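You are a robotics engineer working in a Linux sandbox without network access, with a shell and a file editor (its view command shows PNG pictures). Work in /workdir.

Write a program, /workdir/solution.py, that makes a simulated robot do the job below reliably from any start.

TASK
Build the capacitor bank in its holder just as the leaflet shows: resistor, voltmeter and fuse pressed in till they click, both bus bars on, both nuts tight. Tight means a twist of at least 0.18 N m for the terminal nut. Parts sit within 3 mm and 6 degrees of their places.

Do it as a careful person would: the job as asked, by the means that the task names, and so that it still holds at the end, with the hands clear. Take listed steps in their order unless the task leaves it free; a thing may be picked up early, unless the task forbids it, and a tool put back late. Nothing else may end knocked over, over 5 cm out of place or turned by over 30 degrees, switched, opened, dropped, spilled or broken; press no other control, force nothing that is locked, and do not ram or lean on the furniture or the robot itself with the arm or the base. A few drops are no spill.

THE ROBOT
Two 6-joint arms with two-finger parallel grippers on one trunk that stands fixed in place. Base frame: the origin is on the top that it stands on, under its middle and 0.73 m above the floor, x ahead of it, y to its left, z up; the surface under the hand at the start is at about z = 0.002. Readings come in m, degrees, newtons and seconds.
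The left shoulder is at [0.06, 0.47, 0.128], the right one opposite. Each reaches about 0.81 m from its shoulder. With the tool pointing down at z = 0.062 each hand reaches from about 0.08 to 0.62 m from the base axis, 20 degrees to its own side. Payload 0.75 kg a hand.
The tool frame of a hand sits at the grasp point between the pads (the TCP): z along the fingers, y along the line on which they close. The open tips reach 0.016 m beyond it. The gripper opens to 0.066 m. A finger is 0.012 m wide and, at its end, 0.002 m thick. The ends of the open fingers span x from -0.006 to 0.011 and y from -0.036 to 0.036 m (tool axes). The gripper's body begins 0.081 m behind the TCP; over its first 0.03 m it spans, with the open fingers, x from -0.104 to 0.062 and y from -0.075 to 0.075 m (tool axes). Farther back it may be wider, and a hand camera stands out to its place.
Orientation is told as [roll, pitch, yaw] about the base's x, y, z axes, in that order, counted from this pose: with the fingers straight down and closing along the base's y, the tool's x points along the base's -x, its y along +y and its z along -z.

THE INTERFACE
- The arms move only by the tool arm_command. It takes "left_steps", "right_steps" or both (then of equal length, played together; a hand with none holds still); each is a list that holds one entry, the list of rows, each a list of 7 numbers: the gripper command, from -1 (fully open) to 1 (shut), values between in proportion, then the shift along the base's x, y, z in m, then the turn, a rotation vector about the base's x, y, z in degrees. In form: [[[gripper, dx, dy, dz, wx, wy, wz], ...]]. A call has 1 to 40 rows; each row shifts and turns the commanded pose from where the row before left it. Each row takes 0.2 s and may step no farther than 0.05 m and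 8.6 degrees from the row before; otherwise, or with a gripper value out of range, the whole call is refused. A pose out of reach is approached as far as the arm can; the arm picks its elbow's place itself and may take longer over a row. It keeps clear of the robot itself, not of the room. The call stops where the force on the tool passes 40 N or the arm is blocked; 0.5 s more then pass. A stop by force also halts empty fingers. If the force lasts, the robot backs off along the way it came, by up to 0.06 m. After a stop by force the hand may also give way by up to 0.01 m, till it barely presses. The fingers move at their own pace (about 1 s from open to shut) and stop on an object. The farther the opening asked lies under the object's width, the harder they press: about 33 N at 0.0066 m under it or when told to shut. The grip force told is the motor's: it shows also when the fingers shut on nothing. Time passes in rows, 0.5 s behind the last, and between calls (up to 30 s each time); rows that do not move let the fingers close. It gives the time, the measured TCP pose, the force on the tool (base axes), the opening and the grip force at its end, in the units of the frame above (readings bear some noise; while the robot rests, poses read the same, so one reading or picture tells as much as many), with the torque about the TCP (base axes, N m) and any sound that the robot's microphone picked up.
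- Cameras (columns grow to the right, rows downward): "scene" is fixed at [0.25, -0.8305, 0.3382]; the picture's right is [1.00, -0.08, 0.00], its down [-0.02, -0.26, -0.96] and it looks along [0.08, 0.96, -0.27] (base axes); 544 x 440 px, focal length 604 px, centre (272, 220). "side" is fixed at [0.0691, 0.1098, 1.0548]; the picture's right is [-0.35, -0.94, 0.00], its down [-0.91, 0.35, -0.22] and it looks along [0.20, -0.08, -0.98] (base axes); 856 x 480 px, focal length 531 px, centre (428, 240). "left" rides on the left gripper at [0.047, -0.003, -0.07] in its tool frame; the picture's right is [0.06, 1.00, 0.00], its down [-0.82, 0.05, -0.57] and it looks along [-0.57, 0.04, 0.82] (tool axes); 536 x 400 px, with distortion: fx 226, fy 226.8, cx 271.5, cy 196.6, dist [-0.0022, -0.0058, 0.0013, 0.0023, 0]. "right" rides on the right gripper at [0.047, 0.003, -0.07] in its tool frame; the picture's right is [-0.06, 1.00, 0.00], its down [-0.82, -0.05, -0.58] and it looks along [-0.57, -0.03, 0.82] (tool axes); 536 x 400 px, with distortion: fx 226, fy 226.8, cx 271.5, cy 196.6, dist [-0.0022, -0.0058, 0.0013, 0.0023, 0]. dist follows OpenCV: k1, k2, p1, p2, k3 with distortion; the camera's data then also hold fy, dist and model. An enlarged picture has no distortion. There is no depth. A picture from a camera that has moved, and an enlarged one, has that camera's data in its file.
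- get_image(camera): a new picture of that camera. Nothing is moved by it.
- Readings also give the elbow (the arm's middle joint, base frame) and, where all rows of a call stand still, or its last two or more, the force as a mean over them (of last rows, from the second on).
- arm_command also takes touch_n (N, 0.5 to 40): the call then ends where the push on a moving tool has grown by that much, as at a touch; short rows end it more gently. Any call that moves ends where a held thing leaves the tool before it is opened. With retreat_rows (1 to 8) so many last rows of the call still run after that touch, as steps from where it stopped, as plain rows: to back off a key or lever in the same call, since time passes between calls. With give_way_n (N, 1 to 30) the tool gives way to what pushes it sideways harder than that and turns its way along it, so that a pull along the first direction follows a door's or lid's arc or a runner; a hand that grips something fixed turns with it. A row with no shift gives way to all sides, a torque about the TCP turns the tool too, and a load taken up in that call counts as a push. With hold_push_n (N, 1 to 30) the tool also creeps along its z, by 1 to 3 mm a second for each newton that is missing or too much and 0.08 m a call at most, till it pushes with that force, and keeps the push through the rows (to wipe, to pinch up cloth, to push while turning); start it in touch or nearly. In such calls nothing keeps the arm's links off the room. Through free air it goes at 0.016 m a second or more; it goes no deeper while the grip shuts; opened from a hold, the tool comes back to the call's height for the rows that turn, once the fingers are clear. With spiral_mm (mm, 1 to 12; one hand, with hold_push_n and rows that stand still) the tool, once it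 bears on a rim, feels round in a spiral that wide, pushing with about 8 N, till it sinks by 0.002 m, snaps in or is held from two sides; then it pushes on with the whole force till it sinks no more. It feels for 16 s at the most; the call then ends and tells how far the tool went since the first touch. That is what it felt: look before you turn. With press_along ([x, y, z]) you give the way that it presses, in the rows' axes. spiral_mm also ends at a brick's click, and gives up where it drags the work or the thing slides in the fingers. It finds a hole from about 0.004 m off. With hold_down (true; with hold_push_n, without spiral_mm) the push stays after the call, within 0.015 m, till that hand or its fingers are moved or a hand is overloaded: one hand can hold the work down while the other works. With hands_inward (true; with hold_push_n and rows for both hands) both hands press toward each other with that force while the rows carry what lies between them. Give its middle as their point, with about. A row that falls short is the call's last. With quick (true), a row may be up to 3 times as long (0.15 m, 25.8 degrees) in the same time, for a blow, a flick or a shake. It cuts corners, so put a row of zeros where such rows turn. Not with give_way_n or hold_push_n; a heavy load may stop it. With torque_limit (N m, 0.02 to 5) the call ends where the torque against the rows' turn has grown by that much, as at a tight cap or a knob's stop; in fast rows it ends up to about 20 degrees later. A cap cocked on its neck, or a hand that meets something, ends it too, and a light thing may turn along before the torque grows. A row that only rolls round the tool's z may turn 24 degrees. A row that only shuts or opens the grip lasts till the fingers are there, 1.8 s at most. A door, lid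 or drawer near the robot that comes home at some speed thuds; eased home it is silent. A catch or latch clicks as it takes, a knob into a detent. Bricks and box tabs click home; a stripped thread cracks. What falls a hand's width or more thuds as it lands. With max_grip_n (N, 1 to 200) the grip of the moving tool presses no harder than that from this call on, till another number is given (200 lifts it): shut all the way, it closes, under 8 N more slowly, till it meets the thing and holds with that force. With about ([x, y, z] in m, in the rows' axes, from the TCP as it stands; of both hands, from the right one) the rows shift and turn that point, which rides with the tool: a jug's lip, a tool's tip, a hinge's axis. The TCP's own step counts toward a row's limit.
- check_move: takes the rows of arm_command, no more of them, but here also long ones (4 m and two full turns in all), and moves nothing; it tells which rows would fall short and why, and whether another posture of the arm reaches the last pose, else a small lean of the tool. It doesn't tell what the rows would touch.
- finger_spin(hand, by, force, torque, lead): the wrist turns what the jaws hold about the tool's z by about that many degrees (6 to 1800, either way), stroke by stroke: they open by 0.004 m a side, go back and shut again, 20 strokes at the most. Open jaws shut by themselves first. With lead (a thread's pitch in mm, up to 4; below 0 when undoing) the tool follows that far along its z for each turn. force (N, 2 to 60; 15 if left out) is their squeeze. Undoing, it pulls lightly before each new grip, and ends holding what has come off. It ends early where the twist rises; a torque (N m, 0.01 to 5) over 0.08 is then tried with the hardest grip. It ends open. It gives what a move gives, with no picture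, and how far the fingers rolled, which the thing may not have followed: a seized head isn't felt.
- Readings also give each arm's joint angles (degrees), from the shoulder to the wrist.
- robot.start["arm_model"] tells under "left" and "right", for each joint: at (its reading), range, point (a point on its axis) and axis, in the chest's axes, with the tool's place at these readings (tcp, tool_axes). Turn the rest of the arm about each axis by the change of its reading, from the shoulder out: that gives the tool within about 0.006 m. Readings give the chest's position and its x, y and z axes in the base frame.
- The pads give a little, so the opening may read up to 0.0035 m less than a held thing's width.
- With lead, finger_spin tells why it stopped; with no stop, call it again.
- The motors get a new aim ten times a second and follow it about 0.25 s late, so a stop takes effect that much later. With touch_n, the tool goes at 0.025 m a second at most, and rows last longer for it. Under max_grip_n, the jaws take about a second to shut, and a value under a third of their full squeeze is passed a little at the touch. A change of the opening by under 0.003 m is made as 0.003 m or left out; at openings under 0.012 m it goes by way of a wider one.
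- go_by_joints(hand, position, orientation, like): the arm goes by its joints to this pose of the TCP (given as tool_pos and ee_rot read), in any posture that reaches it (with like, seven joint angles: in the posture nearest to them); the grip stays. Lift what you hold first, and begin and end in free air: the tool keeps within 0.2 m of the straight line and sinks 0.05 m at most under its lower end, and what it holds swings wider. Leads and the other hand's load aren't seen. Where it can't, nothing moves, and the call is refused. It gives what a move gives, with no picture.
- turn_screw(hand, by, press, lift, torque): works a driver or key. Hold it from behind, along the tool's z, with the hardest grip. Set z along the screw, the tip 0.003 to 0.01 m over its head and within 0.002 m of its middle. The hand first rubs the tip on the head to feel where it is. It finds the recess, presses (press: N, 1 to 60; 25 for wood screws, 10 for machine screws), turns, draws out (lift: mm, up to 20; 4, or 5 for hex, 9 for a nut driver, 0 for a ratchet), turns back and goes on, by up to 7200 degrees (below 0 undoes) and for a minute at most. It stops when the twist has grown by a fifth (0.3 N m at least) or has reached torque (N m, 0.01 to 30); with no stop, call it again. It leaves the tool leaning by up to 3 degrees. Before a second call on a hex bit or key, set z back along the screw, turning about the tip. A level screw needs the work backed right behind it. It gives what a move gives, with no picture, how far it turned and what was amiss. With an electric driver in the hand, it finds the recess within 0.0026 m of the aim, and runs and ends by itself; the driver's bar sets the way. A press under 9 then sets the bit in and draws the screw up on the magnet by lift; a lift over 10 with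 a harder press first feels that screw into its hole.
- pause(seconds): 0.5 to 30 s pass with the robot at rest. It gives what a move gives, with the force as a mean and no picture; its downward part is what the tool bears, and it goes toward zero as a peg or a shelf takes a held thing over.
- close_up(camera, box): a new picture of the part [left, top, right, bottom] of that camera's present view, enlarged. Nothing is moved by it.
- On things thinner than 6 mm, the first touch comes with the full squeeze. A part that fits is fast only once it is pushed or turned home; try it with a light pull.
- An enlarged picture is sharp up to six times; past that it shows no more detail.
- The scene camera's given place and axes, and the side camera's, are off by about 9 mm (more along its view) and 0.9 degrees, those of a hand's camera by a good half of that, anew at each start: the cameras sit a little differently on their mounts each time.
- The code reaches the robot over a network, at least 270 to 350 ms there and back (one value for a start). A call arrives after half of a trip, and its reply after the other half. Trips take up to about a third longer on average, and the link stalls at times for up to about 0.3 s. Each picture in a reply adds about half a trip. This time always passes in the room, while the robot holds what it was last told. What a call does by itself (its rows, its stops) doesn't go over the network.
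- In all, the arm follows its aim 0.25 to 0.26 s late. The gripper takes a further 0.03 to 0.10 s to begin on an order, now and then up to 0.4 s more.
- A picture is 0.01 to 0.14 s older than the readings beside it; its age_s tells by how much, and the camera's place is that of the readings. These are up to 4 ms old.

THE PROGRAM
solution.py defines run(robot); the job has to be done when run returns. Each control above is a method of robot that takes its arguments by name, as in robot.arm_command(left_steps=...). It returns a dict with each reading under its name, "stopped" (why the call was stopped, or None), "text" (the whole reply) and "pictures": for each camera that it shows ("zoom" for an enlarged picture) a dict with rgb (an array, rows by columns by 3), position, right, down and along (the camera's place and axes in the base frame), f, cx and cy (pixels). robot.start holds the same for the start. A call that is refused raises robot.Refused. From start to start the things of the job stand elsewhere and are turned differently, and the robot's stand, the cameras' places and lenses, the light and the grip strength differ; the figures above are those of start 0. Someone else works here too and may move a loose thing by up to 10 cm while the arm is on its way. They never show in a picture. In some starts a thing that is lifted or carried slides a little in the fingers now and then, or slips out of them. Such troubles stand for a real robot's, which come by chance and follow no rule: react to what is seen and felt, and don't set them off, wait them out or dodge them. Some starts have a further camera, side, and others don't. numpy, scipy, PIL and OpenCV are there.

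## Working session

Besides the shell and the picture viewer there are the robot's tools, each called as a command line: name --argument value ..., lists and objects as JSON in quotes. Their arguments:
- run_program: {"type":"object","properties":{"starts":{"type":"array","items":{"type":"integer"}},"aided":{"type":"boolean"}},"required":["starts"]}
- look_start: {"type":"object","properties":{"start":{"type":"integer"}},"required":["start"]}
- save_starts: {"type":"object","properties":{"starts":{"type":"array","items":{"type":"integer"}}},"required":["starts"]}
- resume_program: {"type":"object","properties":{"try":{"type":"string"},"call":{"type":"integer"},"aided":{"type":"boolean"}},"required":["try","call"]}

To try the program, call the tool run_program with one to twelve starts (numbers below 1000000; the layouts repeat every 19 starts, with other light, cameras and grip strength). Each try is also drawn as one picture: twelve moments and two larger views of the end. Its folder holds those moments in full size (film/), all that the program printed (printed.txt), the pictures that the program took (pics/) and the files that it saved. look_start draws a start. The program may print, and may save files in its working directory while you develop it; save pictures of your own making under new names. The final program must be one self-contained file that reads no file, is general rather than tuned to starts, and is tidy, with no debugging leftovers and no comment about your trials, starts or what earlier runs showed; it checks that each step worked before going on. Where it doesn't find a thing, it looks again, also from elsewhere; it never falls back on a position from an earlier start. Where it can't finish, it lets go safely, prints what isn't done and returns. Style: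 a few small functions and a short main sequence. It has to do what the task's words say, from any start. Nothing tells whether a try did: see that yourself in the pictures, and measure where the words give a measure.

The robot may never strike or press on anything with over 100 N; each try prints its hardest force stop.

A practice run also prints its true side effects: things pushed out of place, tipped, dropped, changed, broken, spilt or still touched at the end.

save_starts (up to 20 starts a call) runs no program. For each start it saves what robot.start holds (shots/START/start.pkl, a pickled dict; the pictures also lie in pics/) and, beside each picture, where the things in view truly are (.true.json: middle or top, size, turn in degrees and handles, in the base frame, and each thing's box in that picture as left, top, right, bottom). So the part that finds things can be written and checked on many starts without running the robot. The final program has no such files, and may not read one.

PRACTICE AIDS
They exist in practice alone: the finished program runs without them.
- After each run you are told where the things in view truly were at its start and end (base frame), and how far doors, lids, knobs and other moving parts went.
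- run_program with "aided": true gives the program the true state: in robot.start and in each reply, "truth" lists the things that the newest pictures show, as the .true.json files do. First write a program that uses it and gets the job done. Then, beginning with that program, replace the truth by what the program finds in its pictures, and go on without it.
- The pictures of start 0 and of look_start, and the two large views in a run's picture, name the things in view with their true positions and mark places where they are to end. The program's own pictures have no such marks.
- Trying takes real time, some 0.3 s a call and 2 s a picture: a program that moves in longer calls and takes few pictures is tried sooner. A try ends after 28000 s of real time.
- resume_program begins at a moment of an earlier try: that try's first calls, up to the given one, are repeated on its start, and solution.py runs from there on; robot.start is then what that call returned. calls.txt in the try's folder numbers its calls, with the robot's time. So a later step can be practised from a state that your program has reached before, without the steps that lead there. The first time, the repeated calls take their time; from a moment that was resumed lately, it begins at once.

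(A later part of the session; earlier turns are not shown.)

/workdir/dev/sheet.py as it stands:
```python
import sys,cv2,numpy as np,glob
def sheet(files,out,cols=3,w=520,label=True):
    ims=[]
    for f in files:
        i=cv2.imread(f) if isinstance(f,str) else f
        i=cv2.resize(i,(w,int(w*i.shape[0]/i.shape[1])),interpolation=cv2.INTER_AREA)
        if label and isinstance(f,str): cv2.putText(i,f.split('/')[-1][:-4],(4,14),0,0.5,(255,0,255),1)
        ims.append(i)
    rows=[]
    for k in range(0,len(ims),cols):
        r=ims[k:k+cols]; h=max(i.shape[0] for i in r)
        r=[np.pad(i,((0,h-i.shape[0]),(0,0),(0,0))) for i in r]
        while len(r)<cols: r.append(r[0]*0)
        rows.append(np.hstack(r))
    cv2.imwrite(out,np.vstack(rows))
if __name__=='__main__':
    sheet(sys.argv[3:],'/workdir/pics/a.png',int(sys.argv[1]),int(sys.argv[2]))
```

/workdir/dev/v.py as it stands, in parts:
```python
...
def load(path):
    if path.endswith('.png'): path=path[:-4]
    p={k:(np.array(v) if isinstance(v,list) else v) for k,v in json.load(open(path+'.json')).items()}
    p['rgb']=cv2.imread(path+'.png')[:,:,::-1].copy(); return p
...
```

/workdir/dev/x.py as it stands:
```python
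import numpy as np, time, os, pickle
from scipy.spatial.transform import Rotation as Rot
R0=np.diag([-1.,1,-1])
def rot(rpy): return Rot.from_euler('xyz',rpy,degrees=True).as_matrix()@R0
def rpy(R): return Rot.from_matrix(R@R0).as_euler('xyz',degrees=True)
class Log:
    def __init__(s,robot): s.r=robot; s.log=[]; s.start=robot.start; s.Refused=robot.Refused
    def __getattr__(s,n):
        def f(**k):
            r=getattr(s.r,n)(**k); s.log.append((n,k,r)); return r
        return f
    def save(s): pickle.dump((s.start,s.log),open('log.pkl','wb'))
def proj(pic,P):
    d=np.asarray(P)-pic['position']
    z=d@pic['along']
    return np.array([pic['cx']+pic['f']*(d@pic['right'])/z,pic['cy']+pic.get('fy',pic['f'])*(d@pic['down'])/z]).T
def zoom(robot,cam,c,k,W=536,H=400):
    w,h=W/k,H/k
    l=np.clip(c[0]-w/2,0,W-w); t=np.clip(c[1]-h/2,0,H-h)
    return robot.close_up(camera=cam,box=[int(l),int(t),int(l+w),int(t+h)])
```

```bash
cd /workdir/dev; cat > m2.py <<'E'
import pickle,numpy as np
from x import *
np.set_printoptions(precision=3,suppress=True,linewidth=200)
for s in range(0,39):
    d=pickle.load(open(f'../shots/{s}/start.pkl','rb'))
    o=[]
    for h in('left',):
        p=d['pictures'][h]; R=rot(d[h+'_ee_rot'])
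        o+=[R.T@(p['position']-d[h+'_tool_pos']),R.T@p['along'],p['f'],p['rgb'].shape[:2],p.get('dist',[0])[:2]]
    print(s,'side' in d['pictures'],*o,d['arm_model']['left']['point'][1],d['left_grip_width'])
E
python3 m2.py; cd ..; python3 dev/sheet.py 5 320 shots/{0,1,2,3,5,6,7,8,9,10,11,12,13,14,15,16,17,18,19,20}/pics/000_left.png
```

```text
0 True [ 0.047 -0.002 -0.069] [-0.573  0.034  0.819] 226.0 (400, 536) [-0.002 -0.006] [0.06, 0.47, 0.0] 0.066
1 True [ 0.048 -0.004 -0.069] [-0.573  0.035  0.819] 226.0 (400, 536) [-0.002 -0.006] [0.06, 0.47, 0.0] 0.0659
2 True [ 0.048 -0.001 -0.069] [-0.574  0.034  0.818] 226.0 (400, 536) [-0.002 -0.006] [0.06, 0.47, 0.0] 0.066
3 True [ 0.046 -0.003 -0.07 ] [-0.573  0.033  0.819] 226.0 (400, 536) [-0.002 -0.006] [0.06, 0.47, 0.0] 0.0661
4 True [ 0.048 -0.003 -0.069] [-0.574  0.035  0.818] 226.0 (400, 536) [-0.002 -0.006] [0.06, 0.47, 0.0] 0.0659
5 True [ 0.048 -0.001 -0.069] [-0.573  0.035  0.819] 226.0 (400, 536) [-0.002 -0.006] [0.06, 0.47, 0.0] 0.066
6 True [ 0.048 -0.002 -0.069] [-0.573  0.035  0.819] 226.0 (400, 536) [-0.002 -0.006] [0.06, 0.47, 0.0] 0.066
7 True [ 0.048 -0.002 -0.07 ] [-0.575  0.035  0.818] 226.0 (400, 536) [-0.002 -0.006] [0.06, 0.47, 0.0] 0.066
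8 True [ 0.046 -0.002 -0.069] [-0.573  0.035  0.819] 226.0 (400, 536) [-0.002 -0.006] [0.06, 0.47, 0.0] 0.066
9 True [ 0.048 -0.002 -0.069] [-0.574  0.034  0.818] 226.0 (400, 536) [-0.002 -0.006] [0.06, 0.47, 0.0] 0.066
10 True [ 0.047 -0.002 -0.07 ] [-0.574  0.033  0.818] 226.0 (400, 536) [-0.002 -0.006] [0.06, 0.47, 0.0] 0.066
11 True [ 0.047 -0.004 -0.069] [-0.574  0.035  0.818] 226.0 (400, 536) [-0.002 -0.006] [0.06, 0.47, 0.0] 0.0661
12 True [ 0.046 -0.003 -0.069] [-0.575  0.033  0.818] 226.0 (400, 536) [-0.002 -0.006] [0.06, 0.47, 0.0] 0.066
13 True [ 0.047 -0.002 -0.07 ] [-0.573  0.036  0.819] 226.0 (400, 536) [-0.002 -0.006] [0.06, 0.47, 0.0] 0.0661
14 True [ 0.049 -0.003 -0.069] [-0.575  0.034  0.817] 226.0 (400, 536) [-0.002 -0.006] [0.06, 0.47, 0.0] 0.066
15 True [ 0.048 -0.004 -0.069] [-0.574  0.033  0.818] 226.0 (400, 536) [-0.002 -0.006] [0.06, 0.47, 0.0] 0.0659
16 True [ 0.049 -0.004 -0.069] [-0.576  0.034  0.817] 226.0 (400, 536) [-0.002 -0.006] [0.06, 0.47, 0.0] 0.0661
17 True [ 0.046 -0.003 -0.069] [-0.574  0.034  0.818] 226.0 (400, 536) [-0.002 -0.006] [0.06, 0.47, 0.0] 0.0659
18 True [ 0.046 -0.002 -0.069] [-0.572  0.033  0.819] 226.0 (400, 536) [-0.002 -0.006] [0.06, 0.47, 0.0] 0.066
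19 True [ 0.048 -0.003 -0.069] [-0.573  0.034  0.819] 226.0 (400, 536) [-0.002 -0.006] [0.06, 0.47, 0.0] 0.066
20 True [ 0.048 -0.004 -0.069] [-0.574  0.036  0.818] 226.0 (400, 536) [-0.002 -0.006] [0.06, 0.47, 0.0] 0.0659
21 True [ 0.046 -0.002 -0.069] [-0.575  0.034  0.817] 226.0 (400, 536) [-0.002 -0.006] [0.06, 0.47, 0.0] 0.0661
22 True [ 0.046 -0.002 -0.07 ] [-0.574  0.033  0.818] 226.0 (400, 536) [-0.002 -0.006] [0.06, 0.47, 0.0] 0.0659
23 True [ 0.046 -0.002 -0.069] [-0.574  0.036  0.818] 226.0 (400, 536) [-0.002 -0.006] [0.06, 0.47, 0.0] 0.066
24 True [ 0.047 -0.004 -0.069] [-0.575  0.033  0.818] 226.0 (400, 536) [-0.002 -0.006] [0.06, 0.47, 0.0] 0.0661
25 True [ 0.047 -0.004 -0.069] [-0.573  0.034  0.819] 226.0 (400, 536) [-0.002 -0.006] [0.06, 0.47, 0.0] 0.0659
26 True [ 0.047 -0.002 -0.069] [-0.575  0.035  0.818] 226.0 (400, 536) [-0.002 -0.006] [0.06, 0.47, 0.0] 0.0661
27 True [ 0.048 -0.003 -0.069] [-0.575  0.034  0.817] 226.0 (400, 536) [-0.002 -0.006] [0.06, 0.47, 0.0] 0.066
28 True [ 0.048 -0.002 -0.069] [-0.574  0.034  0.818] 226.0 (400, 536) [-0.002 -0.006] [0.06, 0.47, 0.0] 0.066
29 True [ 0.048 -0.002 -0.069] [-0.574  0.034  0.818] 226.0 (400, 536) [-0.002 -0.006] [0.06, 0.47, 0.0] 0.066
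30 True [ 0.048 -0.004 -0.069] [-0.574  0.034  0.818] 226.0 (400, 536) [-0.002 -0.006] [0.06, 0.47, 0.0] 0.0661
31 True [ 0.046 -0.003 -0.069] [-0.573  0.034  0.819] 226.0 (400, 536) [-0.002 -0.006] [0.06, 0.47, 0.0] 0.0659
32 True [ 0.048 -0.002 -0.069] [-0.574  0.033  0.819] 226.0 (400, 536) [-0.002 -0.006] [0.06, 0.47, 0.0] 0.0661
33 True [ 0.047 -0.004 -0.069] [-0.575  0.036  0.818] 226.0 (400, 536) [-0.002 -0.006] [0.06, 0.47, 0.0] 0.066
34 True [ 0.048 -0.004 -0.069] [-0.574  0.034  0.818] 226.0 (400, 536) [-0.002 -0.006] [0.06, 0.47, 0.0] 0.066
35 True [ 0.047 -0.002 -0.07 ] [-0.572  0.033  0.82 ] 226.0 (400, 536) [-0.002 -0.006] [0.06, 0.47, 0.0] 0.066
36 True [ 0.048 -0.002 -0.069] [-0.573  0.034  0.818] 226.0 (400, 536) [-0.002 -0.006] [0.06, 0.47, 0.0] 0.0659
37 True [ 0.046 -0.003 -0.069] [-0.574  0.033  0.818] 226.0 (400, 536) [-0.002 -0.006] [0.06, 0.47, 0.0] 0.0659
38 True [ 0.048 -0.002 -0.069] [-0.572  0.034  0.819] 226.0 (400, 536) [-0.002 -0.006] [0.06, 0.47, 0.0] 0.066
```

View /workdir/pics/a.png

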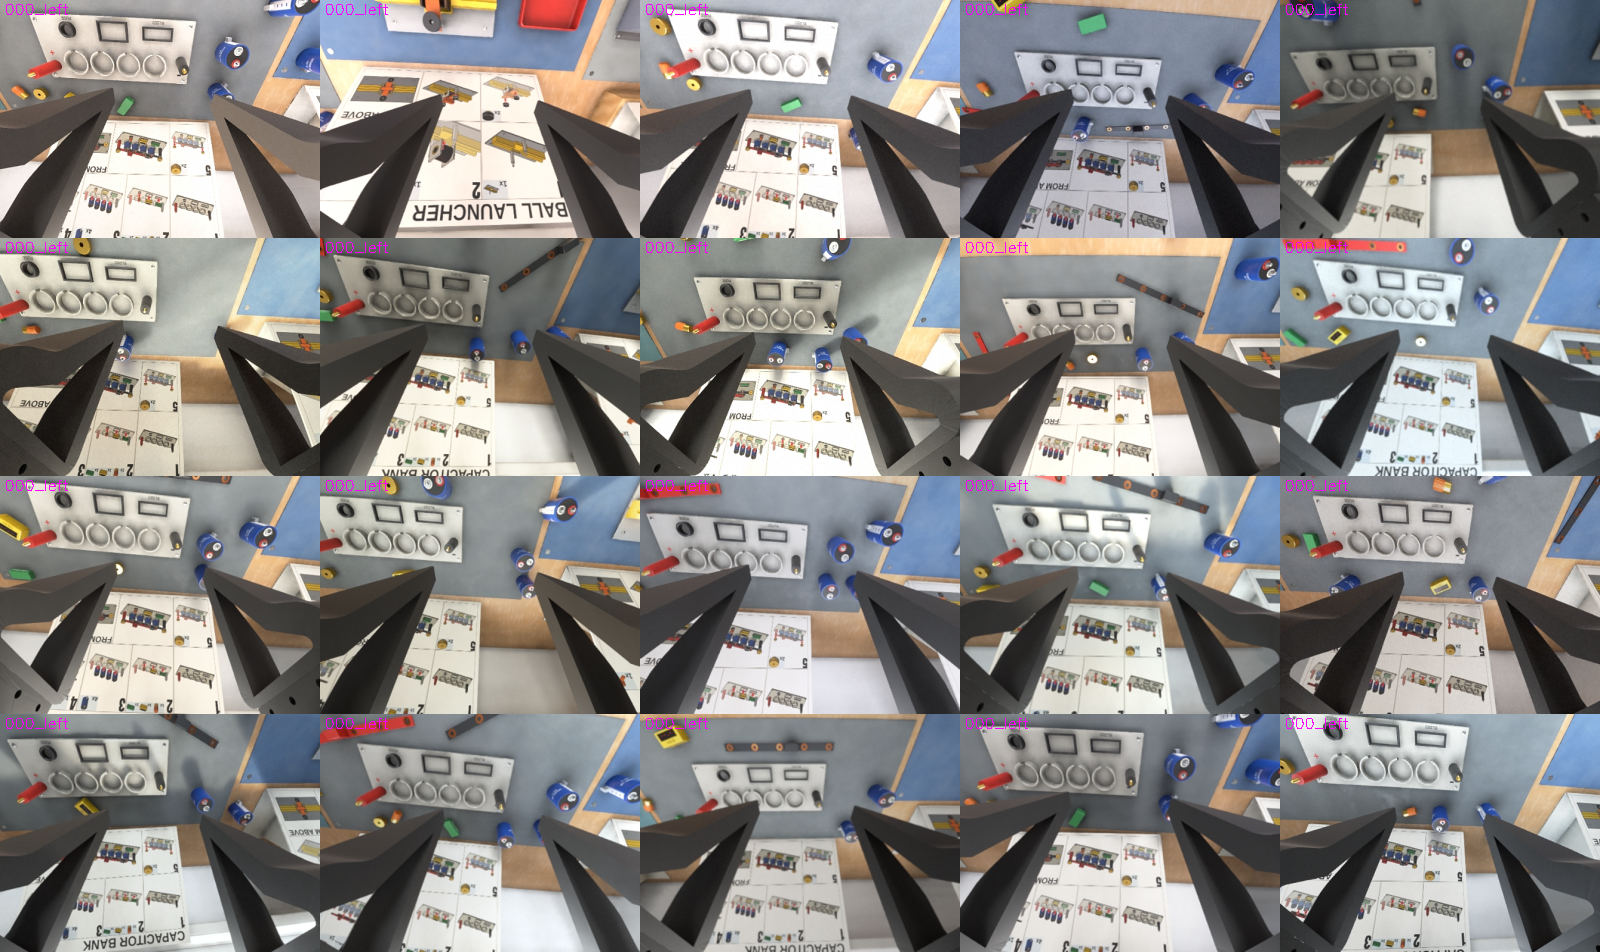

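```bash
mkdir -p /workdir/src; cd /workdir/src; cat > s0_geometry.py <<'E'
import itertools

import cv2
import numpy as np
from scipy.spatial import ConvexHull
from scipy.spatial.transform import Rotation

MM = 0.001
DEG = np.pi / 180


# ---------------------------------------------------------------- poses (4 x 4 matrices)

def pose(shift=(0, 0, 0), turn=(0, 0, 0)):
    """The pose with this shift (m) and this rotation vector (rad)."""
    T = np.eye(4)
    T[:3, :3] = cv2.Rodrigues(np.array(turn, float))[0]
    T[:3, 3] = shift
    return T


def spin(axis, degrees):
    return pose(turn=np.eye(3)["xyz".index(axis)] * degrees * DEG)


def flat(x, y, z, yaw):
    return pose((x, y, z), (0, 0, yaw * DEG))


def inv(T):
    out = np.eye(4)
    out[:3, :3] = T[:3, :3].T
    out[:3, 3] = -T[:3, :3].T @ T[:3, 3]
    return out


def carry(T, points):
    return np.asarray(points) @ T[:3, :3].T + T[:3, 3]


def rotvec(T):
    return Rotation.from_matrix(T[:3, :3]).as_rotvec()


def twist(T):
    """Shift and rotation vector of a pose, as six numbers."""
    return np.r_[T[:3, 3], rotvec(T)]


def shifted(T, shift):
    return pose(shift) @ T


def heading(direction):
    return np.arctan2(direction[1], direction[0]) / DEG


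def wrapped(degrees):
    return (degrees + 180) % 360 - 180


def norm(v):
    return np.linalg.norm(v, axis=-1)
E
cat > s1_shapes.py <<'E'


# ---------------------------------------------------------------- shapes: painted convex solids

PAINTS = {
    "plate": (200, 200, 198), "rim": (235, 235, 233), "wall": (140, 140, 138), "black": (50, 50, 54),
    "red": (200, 55, 52), "brass": (205, 165, 60), "blue": (35, 60, 165), "green": (60, 160, 90),
    "yellow": (205, 180, 45), "orange": (205, 100, 45), "copper": (200, 125, 65), "white": (220, 220, 222),
    "lid": (70, 70, 72), "key": (165, 170, 180), "glass": (85, 80, 75), "hole": (50, 35, 20),
    "finger": (45, 43, 42), "any": (128, 128, 128),
}


def box(x, y, z, bevel=0):
    """Corners of a box with these ranges; the edges of its top are bevelled."""
    low = [(a, b, c) for a in x for b in y for c in (z[0], z[1] - bevel)]
    top = [(a, b, z[1]) for a in (x[0] + bevel, x[1] - bevel) for b in (y[0] + bevel, y[1] - bevel)]
    return np.array(low + top, float)


def lathe(profile, at=(0, 0), angles=np.arange(0, 360, 10)):
    """Corners of an upright round solid with this profile of (radius, height)."""
    return np.array([(at[0] + r * np.cos(a), at[1] + r * np.sin(a), z) for r, z in profile for a in angles * DEG])


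def disc(radius, z, at=(0, 0)):
    return lathe([(radius, z - 0.05), (radius, z)], at)


class Shape:
    """Solids, given as (paint, corners in mm), with points along their edges. "any" only hides things."""

    def __init__(self, solids, spacing=1.5):
        self.solids, edges = [], []
        for paint, corners in solids:
            corners = np.unique(corners.round(6), axis=0) * MM
            hull = ConvexHull(corners)
            normals = hull.equations[:, :3]
            self.solids.append((paint, corners[hull.vertices], np.unique(hull.equations.round(7), axis=0)))
            for i, k in itertools.product(range(len(normals)), range(3)):
                j = hull.neighbors[i, k]
                if paint != "any" and i < j and normals[i] @ normals[j] < 0.9999:
                    a, b = corners[np.delete(hull.simplices[i], k)]
                    count = int(norm(b - a) / (spacing * MM) + 0.7)
                    for t in (np.arange(count) + 0.5) / max(count, 1):
                        edges.append(np.r_[a + t * (b - a), (b - a) / norm(b - a), normals[i], normals[j],
                                           len(self.solids) - 1])
        self.edges = np.array(edges).reshape(-1, 13)
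        self.corners = np.vstack([corners for _, corners, _ in self.solids])
E
cat > s2_fit.py <<'E'


# ---------------------------------------------------------------- fitting shapes to pictures

def features(rgb):
    """Two hue components and a weak brightness: shading and colour casts change them little."""
    r, g, b = np.moveaxis(np.asarray(rgb, np.float32), -1, 0)
    total = r + g + b + 24
    return np.stack([(r - g) / total, ((r + g) / 2 - b) / total, 0.2 * np.log(total)], -1)


class View:
    """An undistorted picture and the pose of its camera."""

    def __init__(self, picture, camera):
        self.rgb, self.camera = picture["rgb"], camera
        self.f, self.centre = picture["f"], np.array([picture["cx"], picture["cy"]])
        self.size = np.array(self.rgb.shape[1::-1])
        self.features = features(cv2.GaussianBlur(self.rgb.astype(np.float32), (0, 0), 0.8))

    def project(self, points):
        local = carry(inv(self.camera), points)
        return self.f * local[..., :2] / np.maximum(local[..., 2:], 1e-3) + self.centre - PIXEL

    def rays(self, pixels):
        pixels = np.atleast_2d(pixels)
        return np.c_[(pixels + PIXEL - self.centre) / self.f, np.ones(len(pixels))] @ self.camera[:3, :3].T

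    def on_level(self, pixels, z):
        rays = self.rays(pixels)
        return self.camera[:3, 3] + rays * (z - self.camera[2, 3]) / np.minimum(rays[:, 2:], -1e-3)

    def inside(self, pixels, margin=2):
        return np.all((pixels >= margin) & (pixels < self.size - margin - 1), axis=-1)

    def sample(self, pixels):
        grid = np.asarray(pixels, np.float32).reshape(len(pixels), -1, 2)
        return cv2.remap(self.features, grid, None, cv2.INTER_LINEAR, borderMode=cv2.BORDER_REPLICATE)

    def cast(self, pixels, scene):
        """Paint, depth and index in the scene of what each pixel should show ("" and -1: the ground)."""
        paints = np.full(len(pixels), "", "U8")
        depths, owners = np.full(len(pixels), np.inf), np.full(len(pixels), -1)
        rays = self.rays(pixels)
        for owner, (shape, T) in enumerate(scene):
            eye, local = carry(inv(T), self.camera[:3, 3]), rays @ T[:3, :3]
            to_camera = inv(self.camera) @ T
            for paint, corners, planes in shape.solids:
                seen = carry(to_camera, corners)
                near = np.arange(len(pixels))
                if seen[:, 2].min() > 1e-3:
                    outline = self.f * seen[:, :2] / seen[:, 2:] + self.centre
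                    near = np.flatnonzero(np.all((pixels > outline.min(0) - 2) & (pixels < outline.max(0) + 2), 1))
                if len(near):
                    slope = local[near] @ planes[:, :3].T
                    t = -(planes[:, :3] @ eye + planes[:, 3]) / np.where(slope == 0, 1e-12, slope)
                    enter, leave = np.where(slope < 0, t, 0).max(1), np.where(slope < 0, np.inf, t).min(1)
                    hit = (enter < leave) & (enter < depths[near])
                    paints[near[hit]], depths[near[hit]], owners[near[hit]] = paint, enter[hit], owner
        return paints, depths, owners


PIXEL = 0.5
PAINT_FEATURES = {paint: features(rgb) for paint, rgb in PAINTS.items()}


def edge_normals(view, T, points, tangents):
    pixels = view.project(carry(T, points))
    along = view.project(carry(T, points + 1e-4 * tangents)) - pixels
    return pixels, along[:, ::-1] * (1, -1) / np.maximum(norm(along), 1e-9)[:, None]


def outline(view, shape, T, others, most=700):
    """The shape's edge points that part two paints in this view: points, tangents, inner and outer paint."""
    sight = shape.edges[:, :3] - carry(inv(T), view.camera[:3, 3])
    edges = shape.edges[(sight * shape.edges[:, 6:9]).sum(1) * (sight * shape.edges[:, 9:12]).sum(1) < 0]
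    edges = edges[view.inside(view.project(carry(T, edges[:, :3])), 4)]
    edges = edges[::len(edges) // (2 * most) + 1]
    points, tangents = edges[:, :3], edges[:, 3:6]
    pixels, normals = edge_normals(view, T, points, tangents)
    outward = view.project(carry(T, points + 1e-4 * (edges[:, 6:9] + edges[:, 9:12]))) - pixels
    sign = np.sign((outward * normals).sum(1))[:, None]
    probes = np.vstack([pixels + step * sign * normals for step in (-2.5, -0.4, 0.4, 2.5)])
    paints, depths, _ = (a.reshape(4, -1) for a in view.cast(probes, [(shape, T)] + others))
    own = np.array([shape.solids[int(i)][0] for i in edges[:, 12]], "U8")
    depth = carry(inv(view.camera) @ T, points)[:, 2]
    keep = ((paints[0] == own) & (paints[1] == own) & (paints[2] != own) & (paints[2] == paints[3])
            & (paints[2] != "any") & (depths[1] > depth - 0.006) & (depths[2] > depth - 0.001))
    return points[keep], (tangents * sign)[keep], own[keep], paints[2][keep]


def find_edges(view, T, edges, reach):
    """Where the expected step of colour lies across each edge point: offset (px), strength, pixels, normals."""
    points, tangents, inner, outer = edges
    pixels, normals = edge_normals(view, T, points, tangents)
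    steps = np.arange(-int(reach) - 2, int(reach) + 3)
    profile = view.sample(pixels[:, None] + steps[:, None] * normals[:, None])
    change = profile[:, :-2] - profile[:, 2:]
    behind = np.array([PAINT_FEATURES.get(paint, seen) for paint, seen in zip(outer, profile[:, -1])])
    wanted = np.array([PAINT_FEATURES[paint] for paint in inner]) - behind
    wanted[np.isin(inner, ("black", "finger")) & (outer == ""), 2] = -0.15
    size = np.maximum(norm(wanted), 0.05)
    score = np.einsum("nsk,nk->ns", change, wanted / size[:, None] ** 2)
    peaks = (score[:, 1:-1] >= score[:, :-2]) & (score[:, 1:-1] >= score[:, 2:])
    ranked = np.where(peaks, np.minimum(score[:, 1:-1], 0.5), 0) * np.exp(-0.7 * (steps[2:-2] / reach) ** 2)
    best, rows = ranked.argmax(1) + 1, np.arange(len(points))
    a, b, c = (score[rows, best + k] for k in (-1, 0, 1))
    offset = steps[best + 1] + np.clip(0.5 * (a - c) / np.minimum(a - 2 * b + c, -1e-6), -0.5, 0.5)
    return offset, np.clip((b - 0.06) / 0.12, 0, 1) * (ranked.max(1) > 0), pixels, normals


def fit(views, shape, T, spread, reach, others=(), prior=None):
    """Move a shape onto its edges in the views, searching up to reach (m) away.

    spread: how far (3 x m, 3 x rad, in its own axes) it may lie from the prior pose.
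    Returns the pose, the share of its outline that was found, and the information matrix.
    """
    prior, stiffness = T if prior is None else prior, np.diag(1 / np.square(spread))
    scales = [view.f / max(carry(inv(view.camera), T[:3, 3])[2], 0.08) for view in views]
    for stage, shrink in enumerate((1, 0.7, 0.45, 0.25, 0.12, 0, 0)):
        if stage in (0, 2, 5):
            outlines = [outline(view, shape, T, list(others)) for view in views]
        found = []
        for view, edges, scale in zip(views, outlines, scales):
            if len(edges[0]):
                span = np.clip(reach * scale * shrink, 3, 60)
                offset, strength, pixels, normals = find_edges(view, T, edges, span)
                found.append((view, edges[0], pixels + offset[:, None] * normals, normals, strength, span))
        if not found:
            return T, 0.0, np.zeros((6, 6))
        for _ in range(3):
            error = twist(inv(prior) @ T)
            information, pull, share = np.zeros((6, 6)), -stiffness @ error, []
            for view, points, targets, normals, strength, span in found:
                miss = ((targets - view.project(carry(T, points))) * normals).sum(1)
                weight = strength / (1 + (miss / (0.3 * span)) ** 2) ** 2 / (span * 0.7) ** 2
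                slopes = edge_slopes(view, T, points, normals)
                information += slopes.T @ (weight[:, None] * slopes)
                pull += slopes.T @ (weight * miss)
                share.append(strength * (np.abs(miss) < 1.5))
            step = np.linalg.solve(information + stiffness, pull)
            T = T @ pose(step[:3], step[3:])
    return T, float(np.concatenate(share).mean()), information


def edge_slopes(view, T, points, normals):
    """How each edge point moves across its edge (px) with a small motion of the shape in its own axes."""
    to_camera = inv(view.camera) @ T
    local = carry(to_camera, points)
    across = np.c_[normals, -(normals * local[:, :2]).sum(1) / local[:, 2]] * (view.f / local[:, 2:])
    across = across @ to_camera[:3, :3]
    return np.c_[across, np.cross(points, across)]
E
cat > /workdir/dev/core.py <<'E'
import glob,json,pickle,os,sys
def _src(pats):
    for p in pats:
        for f in sorted(glob.glob('/workdir/src/'+p)):
            exec(compile(open(f).read(),f,'exec'),globals())
_src(os.environ.get('SRC','s[0-2]_*.py').split())
np.set_printoptions(precision=2,suppress=True,linewidth=170)
def campose(p):
    T=np.eye(4); T[:3,:3]=Rotation.from_matrix(np.array([p['right'],p['down'],p['along']]).T).as_matrix(); T[:3,3]=p['position']; return T
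def loadpic(path):
    if path.endswith('.png'): path=path[:-4]
    p={k:(np.array(v) if isinstance(v,list) else v) for k,v in json.load(open(path+'.json')).items()}
    p['rgb']=cv2.imread(path+'.png')[:,:,::-1].copy()
    return undist(p)
def undist(p):
    if 'dist' in p:
        p=dict(p)
        K=np.array([[p['f'],0,p['cx']],[0,p['fy'],p['cy']],[0,0,1]]); K2=K.copy(); K2[1,1]=p['f']
        p['rgb']=cv2.undistort(p['rgb'],K,np.array(p.pop('dist')),None,K2)
    return p
def loadview(path):
    p=loadpic(path); return View(p,campose(p))
def draw(view,shape,T,others=(),img=None,k=2,reach=3):
    if img is None: img=cv2.resize(view.rgb,None,fx=k,fy=k,interpolation=cv2.INTER_CUBIC)
    e=outline(view,shape,T,list(others))
    if len(e[0]):
        off,st,px,n=find_edges(view,T,e,reach)
        for p,s,o in zip(px,st,off):
            cv2.circle(img,tuple(((p+0.5)*k-0.5).round().astype(int)),1,(0,255,0) if s>0.5 and abs(o)<1.5 else (255,0,255),-1 if k>1 else 1)
    return img
def save(name,rgb): cv2.imwrite('/workdir/pics/'+name,np.ascontiguousarray(rgb[:,:,::-1]))
def grid(ims,cols,name='a.png',w=None):
    if w: ims=[cv2.resize(i,(w,int(w*i.shape[0]/i.shape[1])),interpolation=cv2.INTER_AREA) for i in ims]
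    H=max(i.shape[0] for i in ims); W=max(i.shape[1] for i in ims)
    ims=[np.pad(i,((0,H-i.shape[0]),(0,W-i.shape[1]),(0,0))) for i in ims]
    while len(ims)%cols: ims.append(ims[0]*0)
    save(name,np.vstack([np.hstack(ims[k:k+cols]) for k in range(0,len(ims),cols)]))
def show6(T): t=twist(T); return np.r_[t[:3]*1000,t[3:]/DEG]
E
cat > /workdir/dev/hold.py <<'E'
from core import *
P0=dict(px=155,y0=-80,y1=38,th=6,pb=1,rr=24.5,rh=14,ri=22.3,sy=-57,bx=-85,fx=85,bl=29,bw=11.5,bt=3.3,fh=9,vl=28,vw=17,fr=13.5,fi=9.6,sh=12,qx=135,qy=10,q0=11,q1=9,qh=63,st=14,vx=0,sr=3,fb=1)
def frame(cx,cy,l,w,t,h,b):
    out=[]
    for s in(-1,1):
        out.append(('black',np.array([(cx+x,cy+s*y,z) for x in(-l,l) for y,z in((w,0),(w,h),(w-t+b,h),(w-t,h-2*b),(w-t,0))],float)))
        out.append(('black',np.array([(cx+s*x,cy+y,z) for y in(-w,w) for x,z in((l,0),(l,h),(l-t+b,h),(l-t,h-2*b),(l-t,0))],float)))
    return out
def holder(p):
    S=[('plate',box((-p['px'],p['px']),(p['y0'],p['y1']),(-p['th'],0),p['pb']))]
    for x in(-81,-27,27,81):
        S+=[('wall',lathe([(p['rr'],0),(p['rr'],p['rh'])],(x,0))),('rim',disc(p['rr'],p['rh']+.05,(x,0))),('wall',disc(p['ri'],p['rh']+.1,(x,0))),('any',box((x-6,x+6),(-25,-20),(0,p['rh']+.2)))]
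    S+=frame(p['bx'],p['sy'],p['bl'],p['bw'],p['bt'],p['fh'],p['fb'])+frame(p['vx'],p['sy'],p['vl'],p['vw'],p['bt'],p['fh'],p['fb'])
    S+=[('black',lathe([(p['fr'],0),(p['fr'],p['sh'])],(p['fx'],p['sy']))),('any',disc(11,p['sh']+.1,(p['fx'],p['sy'])))]
    for s,c in((-1,'black'),(1,'red')):
        at=(s*p['qx'],s*p['qy'])
        S+=[(c,lathe([(p['q0'],0),(p['q1'],p['qh'])],at)),('brass',lathe([(p['sr'],p['qh']),(p['sr'],p['qh']+p['st']-1.5),(p['sr']-1,p['qh']+p['st'])],at,np.arange(0,360,20)))]
    return S
if __name__=='__main__':
    import time
    t=time.time(); H=Shape(holder(P0),2); print(time.time()-t,len(H.edges))
    D='/workdir/runs/005_start4/pics/'
    ims=[]
    for n in['014_zoom','029_right','030_zoom','039_right']:
        v=loadview(D+n); T=flat(.367,-.130,.008,-90.7)
        t=time.time()
        for reach in(.02,.008): T,sh,I=fit([v],H,T,[.03]*3+[.1]*3,reach)
        print(n,show6(T),sh,time.time()-t)
        ims.append(draw(v,H,T,k=1.5 if v.size[0]<600 else 1))
    grid(ims,2)
E
cd /workdir/dev; python3 hold.py
```

```text
0.13279151916503906 8196
014_zoom [ 369.17 -130.52    2.18    1.08    1.31  -90.05] 0.6655908226966858 0.07041311264038086
029_right [ 369.21 -141.51   14.18    1.48   -0.62  -93.  ] 0.19939860701560974 0.05984830856323242
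030_zoom [ 378.53 -144.63   10.81    0.78    1.58  -96.4 ] 0.6479516625404358 0.07450699806213379
039_right [ 371.12 -146.81   10.3    -1.14    0.84  -96.93] 0.7377744317054749 0.06163311004638672
```

View /workdir/pics/a.png

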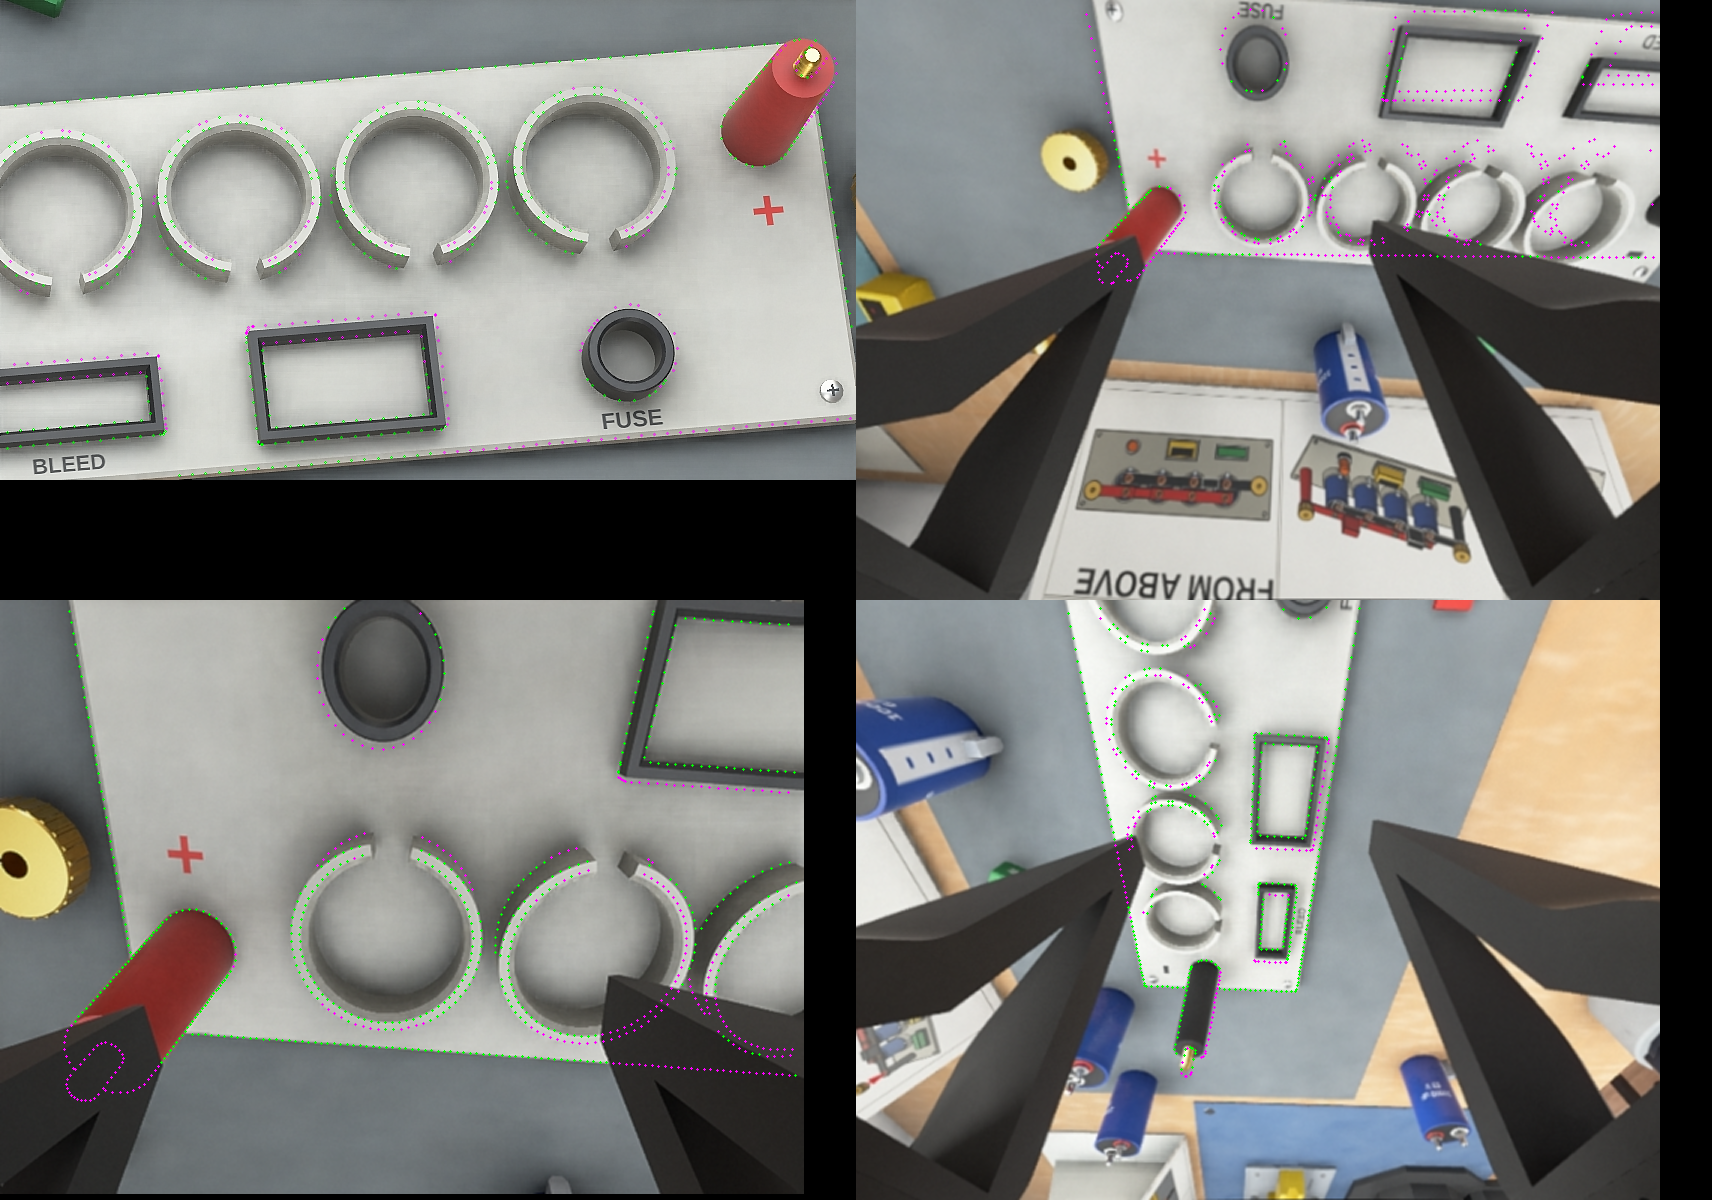

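```bash
cd /workdir/dev; cat > coarse.py <<'E'
from hold import *
def holder_guesses(view,step=0.002):
    xs,ys=np.arange(0.0,0.7,step),np.arange(-0.6,0.6,step)
    ground=np.stack(np.broadcast_arrays(xs[:,None],ys[None],0.008),-1)
    px=view.project(ground)
    light=view.sample(px)[...,2]; valid=view.inside(px).astype(np.float32)
    def band(im,valid):
        b=lambda s: cv2.GaussianBlur(im*valid,(0,0),s)/(cv2.GaussianBlur(valid,(0,0),s)+1e-3)
        return np.tanh((b(1.5)-b(7))/0.06)*valid
    im=band(light,valid).astype(np.float32)
    g=np.arange(-90,91)*step/MM
    out=[]
    for yaw in range(-114,-65,4):
        c,s=np.cos(yaw*DEG),np.sin(yaw*DEG)
        X=c*g[:,None]+s*g[None]; Y=-s*g[:,None]+c*g[None]
        t=np.where((abs(X)<155)&(Y>-80)&(Y<38),0.12,0)
        for cx,l,w in((-85,29,11.5),(0,28,17)):
            d=np.maximum(abs(X-cx)-l,abs(Y+57)-w); t[(d<0)&(d>-5)]=-0.12
        t[np.hypot(X-85,Y+57)<13.5]=-0.12
        t=band(t.astype(np.float32),np.ones(t.shape,np.float32)).astype(np.float32)
        sc=cv2.filter2D(im,-1,t/(t**2).sum(),borderType=cv2.BORDER_CONSTANT)
        i,j=np.unravel_index(sc.argmax(),sc.shape)
        out.append((sc[i,j],xs[i],ys[j],yaw))
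    return sorted(out,reverse=True)
def find_holder(view,H,others=()):
    best=None
    for sc,x,y,yaw in holder_guesses(view)[:4]:
        T=flat(x,y,0.008,yaw)
        for reach in(.015,.006): T,sh,I=fit([view],H,T,[.03]*3+[.1]*3,reach,others)
        if best is None or sh>best[1]: best=(T,sh,sc)
    return best
if __name__=='__main__':
    H=Shape(holder(P0),2)
    for s in range(19):
        o=[]
        for c in('left','right','side'):
            v=loadview(f'/workdir/shots/{s}/pics/000_{c}')
            T,sh,sc=find_holder(v,H); o.append(f'{show6(T).round(0)} {sh:.2f} {sc:.2f}')
        print(s,*o)
E
time python3 coarse.py
```

```text
0 [374. -25.  12.   2.   1. -89.] 0.86 0.47 [372. -29.  20.   1.  -2. -88.] 0.89 0.64 [367. -30.   4.   2.  -2. -90.] 0.91 0.43
1 [545. 289.  15.   1.  -1. -68.] 0.27 0.34 [327. -21.  25.  -0.   5. -86.] 0.88 0.49 [383. -36.  20.   1.   1. -90.] 0.99 0.72
2 [362.  14.  16.  -0.   2. -91.] 0.81 0.29 [374.  11.  10.  -0.   1. -93.] 0.86 0.67 [375.  11.  10.   2.  -1. -90.] 0.98 0.43
3 [380. -46.  17.   3.  -3. -90.] 0.81 0.41 [383. -57.   2.  -2.  -5. -91.] 0.90 0.61 [374. -50.   8.   1.  -1. -90.] 0.94 0.26
4 [507. 189.   6.   2.  -1. -71.] 0.27 0.34 [ 404. -140.   18.   -1.   -1.  -97.] 0.75 0.32 [ 371. -132.   -6.    3.   -3.  -90.] 0.96 0.43
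5 [399.   5.   9.   2.  -3. -85.] 0.65 0.43 [362.  12.  25.   1.  -4. -87.] 0.76 0.64 [355.  26.   4.   2.  -1. -90.] 0.95 0.74
6 [360. -37.  11.   0.  -1. -90.] 0.84 0.42 [355. -48.  10.  -2.  -1. -85.] 0.87 0.30 [380. -51. -22.   0.  -2. -90.] 0.97 0.57
7 [346.  46.  26.  -2.  -1. -94.] 0.76 0.41 [368.  83.  33.   4.   1. -92.] 0.70 0.44 [372.  63.  16.   1.  -1. -90.] 0.78 0.49
8 [394.  62.   4.   5.  -1. -88.] 0.85 0.66 [387.  52.  11.  -1.  -1. -95.] 0.80 0.47 [374.  40.  25.  -2.  -2. -91.] 0.69 0.51
9 [389. -52.  21.   3.  -4. -87.] 0.80 0.48 [360. -34.  18.   0.  -1. -88.] 0.86 0.62 [369. -24.  26.   1.   0. -89.] 0.55 0.35
10 [359.  58.  11.   0.  -1. -93.] 0.81 0.58 [384.  65.   8.   3.  -4. -92.] 0.81 0.34 [368.  63.  -3.   3.  -1. -90.] 0.92 0.46
11 [369. -36.   2.   1.   1. -92.] 0.85 0.62 [378. -29.  25.   2.   1. -96.] 0.80 0.28 [366. -36.   9.   1.  -1. -90.] 0.98 0.53
12 [378.  53.  25.   3.  -4. -92.] 0.87 0.55 [ 452. -240.   17.   -1.   -7. -111.] 0.28 0.24 [369.  60.  22.  -0.  -0. -90.] 0.97 0.44
13 [372.  42.  27.   2.  -4. -91.] 0.89 0.44 [367.  71.  11.   2.  -1. -88.] 0.87 0.62 [367.  55.  -6.  -0.  -1. -91.] 0.74 0.27
14 [374.  46.  12.   2.  -3. -91.] 0.82 0.69 [356.  86.  21.   3.   3. -89.] 0.82 0.33 [367.  66.  18.   1.  -5. -90.] 0.66 0.30
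15 [386. -40.   9.   3.  -1. -90.] 0.95 0.68 [368. -32.   9.   1.   1. -90.] 0.81 0.58 [385. -64. -28.   0.  -4. -91.] 0.86 0.42
16 [348.  36.  19.  -6.   0. -87.] 0.79 0.67 [358.  50.  11.  -3.  -2. -87.] 0.74 0.75 [383.  63.   4.   2.  -3. -90.] 0.76 0.40
17 [370.  81.  13.   2.   2. -92.] 0.84 0.68 [344.  72.  20.   2.   4. -87.] 0.80 0.28 [373.  66.   9.   0.  -2. -90.] 0.75 0.33
18 [371. -36.  11.   1.  -1. -87.] 0.81 0.54 [360. -24.  18.   2.   1. -88.] 0.85 0.49 [383. -48.  -8.   1.  -3. -90.] 0.88 0.59
real	0m20.187s
user	0m20.174s
sys	0m0.284s
```

```bash
cd /workdir; cat >> dev/x.py <<'E'
SH={'left':np.array([.06,.47,.128]),'right':np.array([.06,-.47,.128])}
def split(h,p,R):
    z=R[:,2]; ax=np.cross([0,0,-1],z); s=np.linalg.norm(ax)
    v=ax/s*np.arcsin(min(s,1)) if s>1e-9 else np.zeros(3)
    Y=Rot.from_rotvec(-v).as_matrix()@R@R0
    az=np.arctan2(*(p-SH[h])[1::-1])
    return v,(np.arctan2(Y[1,0],Y[0,0])-az+np.pi)%(2*np.pi)-np.pi
def join(h,p,v,rel):
    az=np.arctan2(*(p-SH[h])[1::-1])
    return Rot.from_rotvec(v).as_matrix()@Rot.from_rotvec([0,0,rel+az]).as_matrix()@R0
class A:
    def __init__(s,robot,h,p,o):
        s.robot,s.h=robot,h; s.p=np.array(p,float); s.R=rot(o); s.g=-1
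        s.r=robot.go_by_joints(hand=h,position=list(p),orientation=list(o))
    def to(s,p,R=None,step=0.03,rest=1,**k):
        p=np.array(p,float); R=s.R if R is None else R
        v0,y0=split(s.h,s.p,s.R); v1,y1=split(s.h,p,R)
        n=int(max(np.linalg.norm(p-s.p)/step,(np.linalg.norm(v1-v0)+abs(y1-y0)+np.linalg.norm(p-s.p)*3)/np.radians(8)))+1
        rows=[];pp,RR=s.p,s.R
        for t in np.arange(1,n+1)/n:
            q=s.p+t*(p-s.p); Q=join(s.h,q,v0+t*(v1-v0),y0+t*(y1-y0))
            rows.append([s.g,*(q-pp),*Rot.from_matrix(Q@RR.T).as_rotvec(degrees=True)]); pp,RR=q,Q
        rows+=[[s.g,0,0,0,0,0,0]]*rest
        for i in range(0,len(rows),40):
            s.r=s.robot.arm_command(**{s.h+'_steps':[[[float(x) for x in r] for r in rows[i:i+40]]]},**k)
            if s.r['stopped']: print('stopped',s.r['stopped'])
        s.p,s.R=p,R
        s.robot.log.append(('cmd',s.h,(p,R)))
        return s.r
    def pic(s,k=1,c=(268,150)): return zoom(s.robot,s.h,c,k)['pictures']['zoom']
def reach_ok(h,p,R,lim=0.585):
    return np.linalg.norm(p-0.2*R[:,2]-SH[h])<lim
E
cat > solution.py <<'E'
import sys; sys.path.insert(0,'/workdir/dev')
from x import *
import coarse, core
def run(robot):
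    robot=Log(robot); rng=np.random.default_rng(int(abs(robot.start['left_tool_pos'][0])*1e5))
    H=core.Shape(coarse.holder(coarse.P0),2)
    pic=robot.start['pictures']['side']
    hy=coarse.find_holder(core.View(pic,core.campose(pic)),H)[0][1,3]
    arms={h:A(robot,h,[.33,s*.33,.25],[0,0,0]) for h,s in(('left',1),('right',-1))}
    for h,s in(('left',1),('right',-1)):
        a=arms[h]
        for g in(1,0,-0.5,-1):
            a.g=g; a.to(a.p,rest=5); a.pic(1); a.pic(2.5,(268,170))
        n=0
        while n<26:
            p=np.array([rng.uniform(.30,.40),hy+s*rng.uniform(-.05,.15),rng.uniform(.135,.2)])
            R=join(h,p,np.zeros(3),np.radians(rng.uniform(-150,150)))@Rot.from_euler('y',rng.uniform(-20,20),degrees=True).as_matrix()
            if not reach_ok(h,p,R): continue
            n+=1; a.to(p,R); a.pic(1.3)
            if n%4==0:
                for k in range(2): a.to(p+rng.normal(0,.004,3),R@Rot.from_rotvec(rng.normal(0,.02,3)).as_matrix()); a.pic(1.3)
        a.to(a.p+[0,0,.03])
        for t in robot.start['truth']:
            c=np.array(t['centre'])
            if t['name'] not in ('can capacitor','red bus bar','black bus bar','terminal nut','voltmeter','bleed resistor','fuse cartridge') or c[1]*s<0: continue
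            for rel in rng.uniform(-40,40)+np.array([-110,0,110]):
                p=np.r_[c[:2],0.135]; R=join(h,p,np.zeros(3),np.radians(rel))
                if not reach_ok(h,p,R,.6) or np.hypot(*c[:2])<.16: continue
                a.to(p,R); robot.log.append(('part',t,None))
                a.pic(1.2 if 'bar' in t['name'] else 3,(268,125 if 'can' not in t['name'] else 150))
        a.to([.33,s*.33,.25],rot([0,0,0]))
    robot.save()
E
```

```text
(no output)
```

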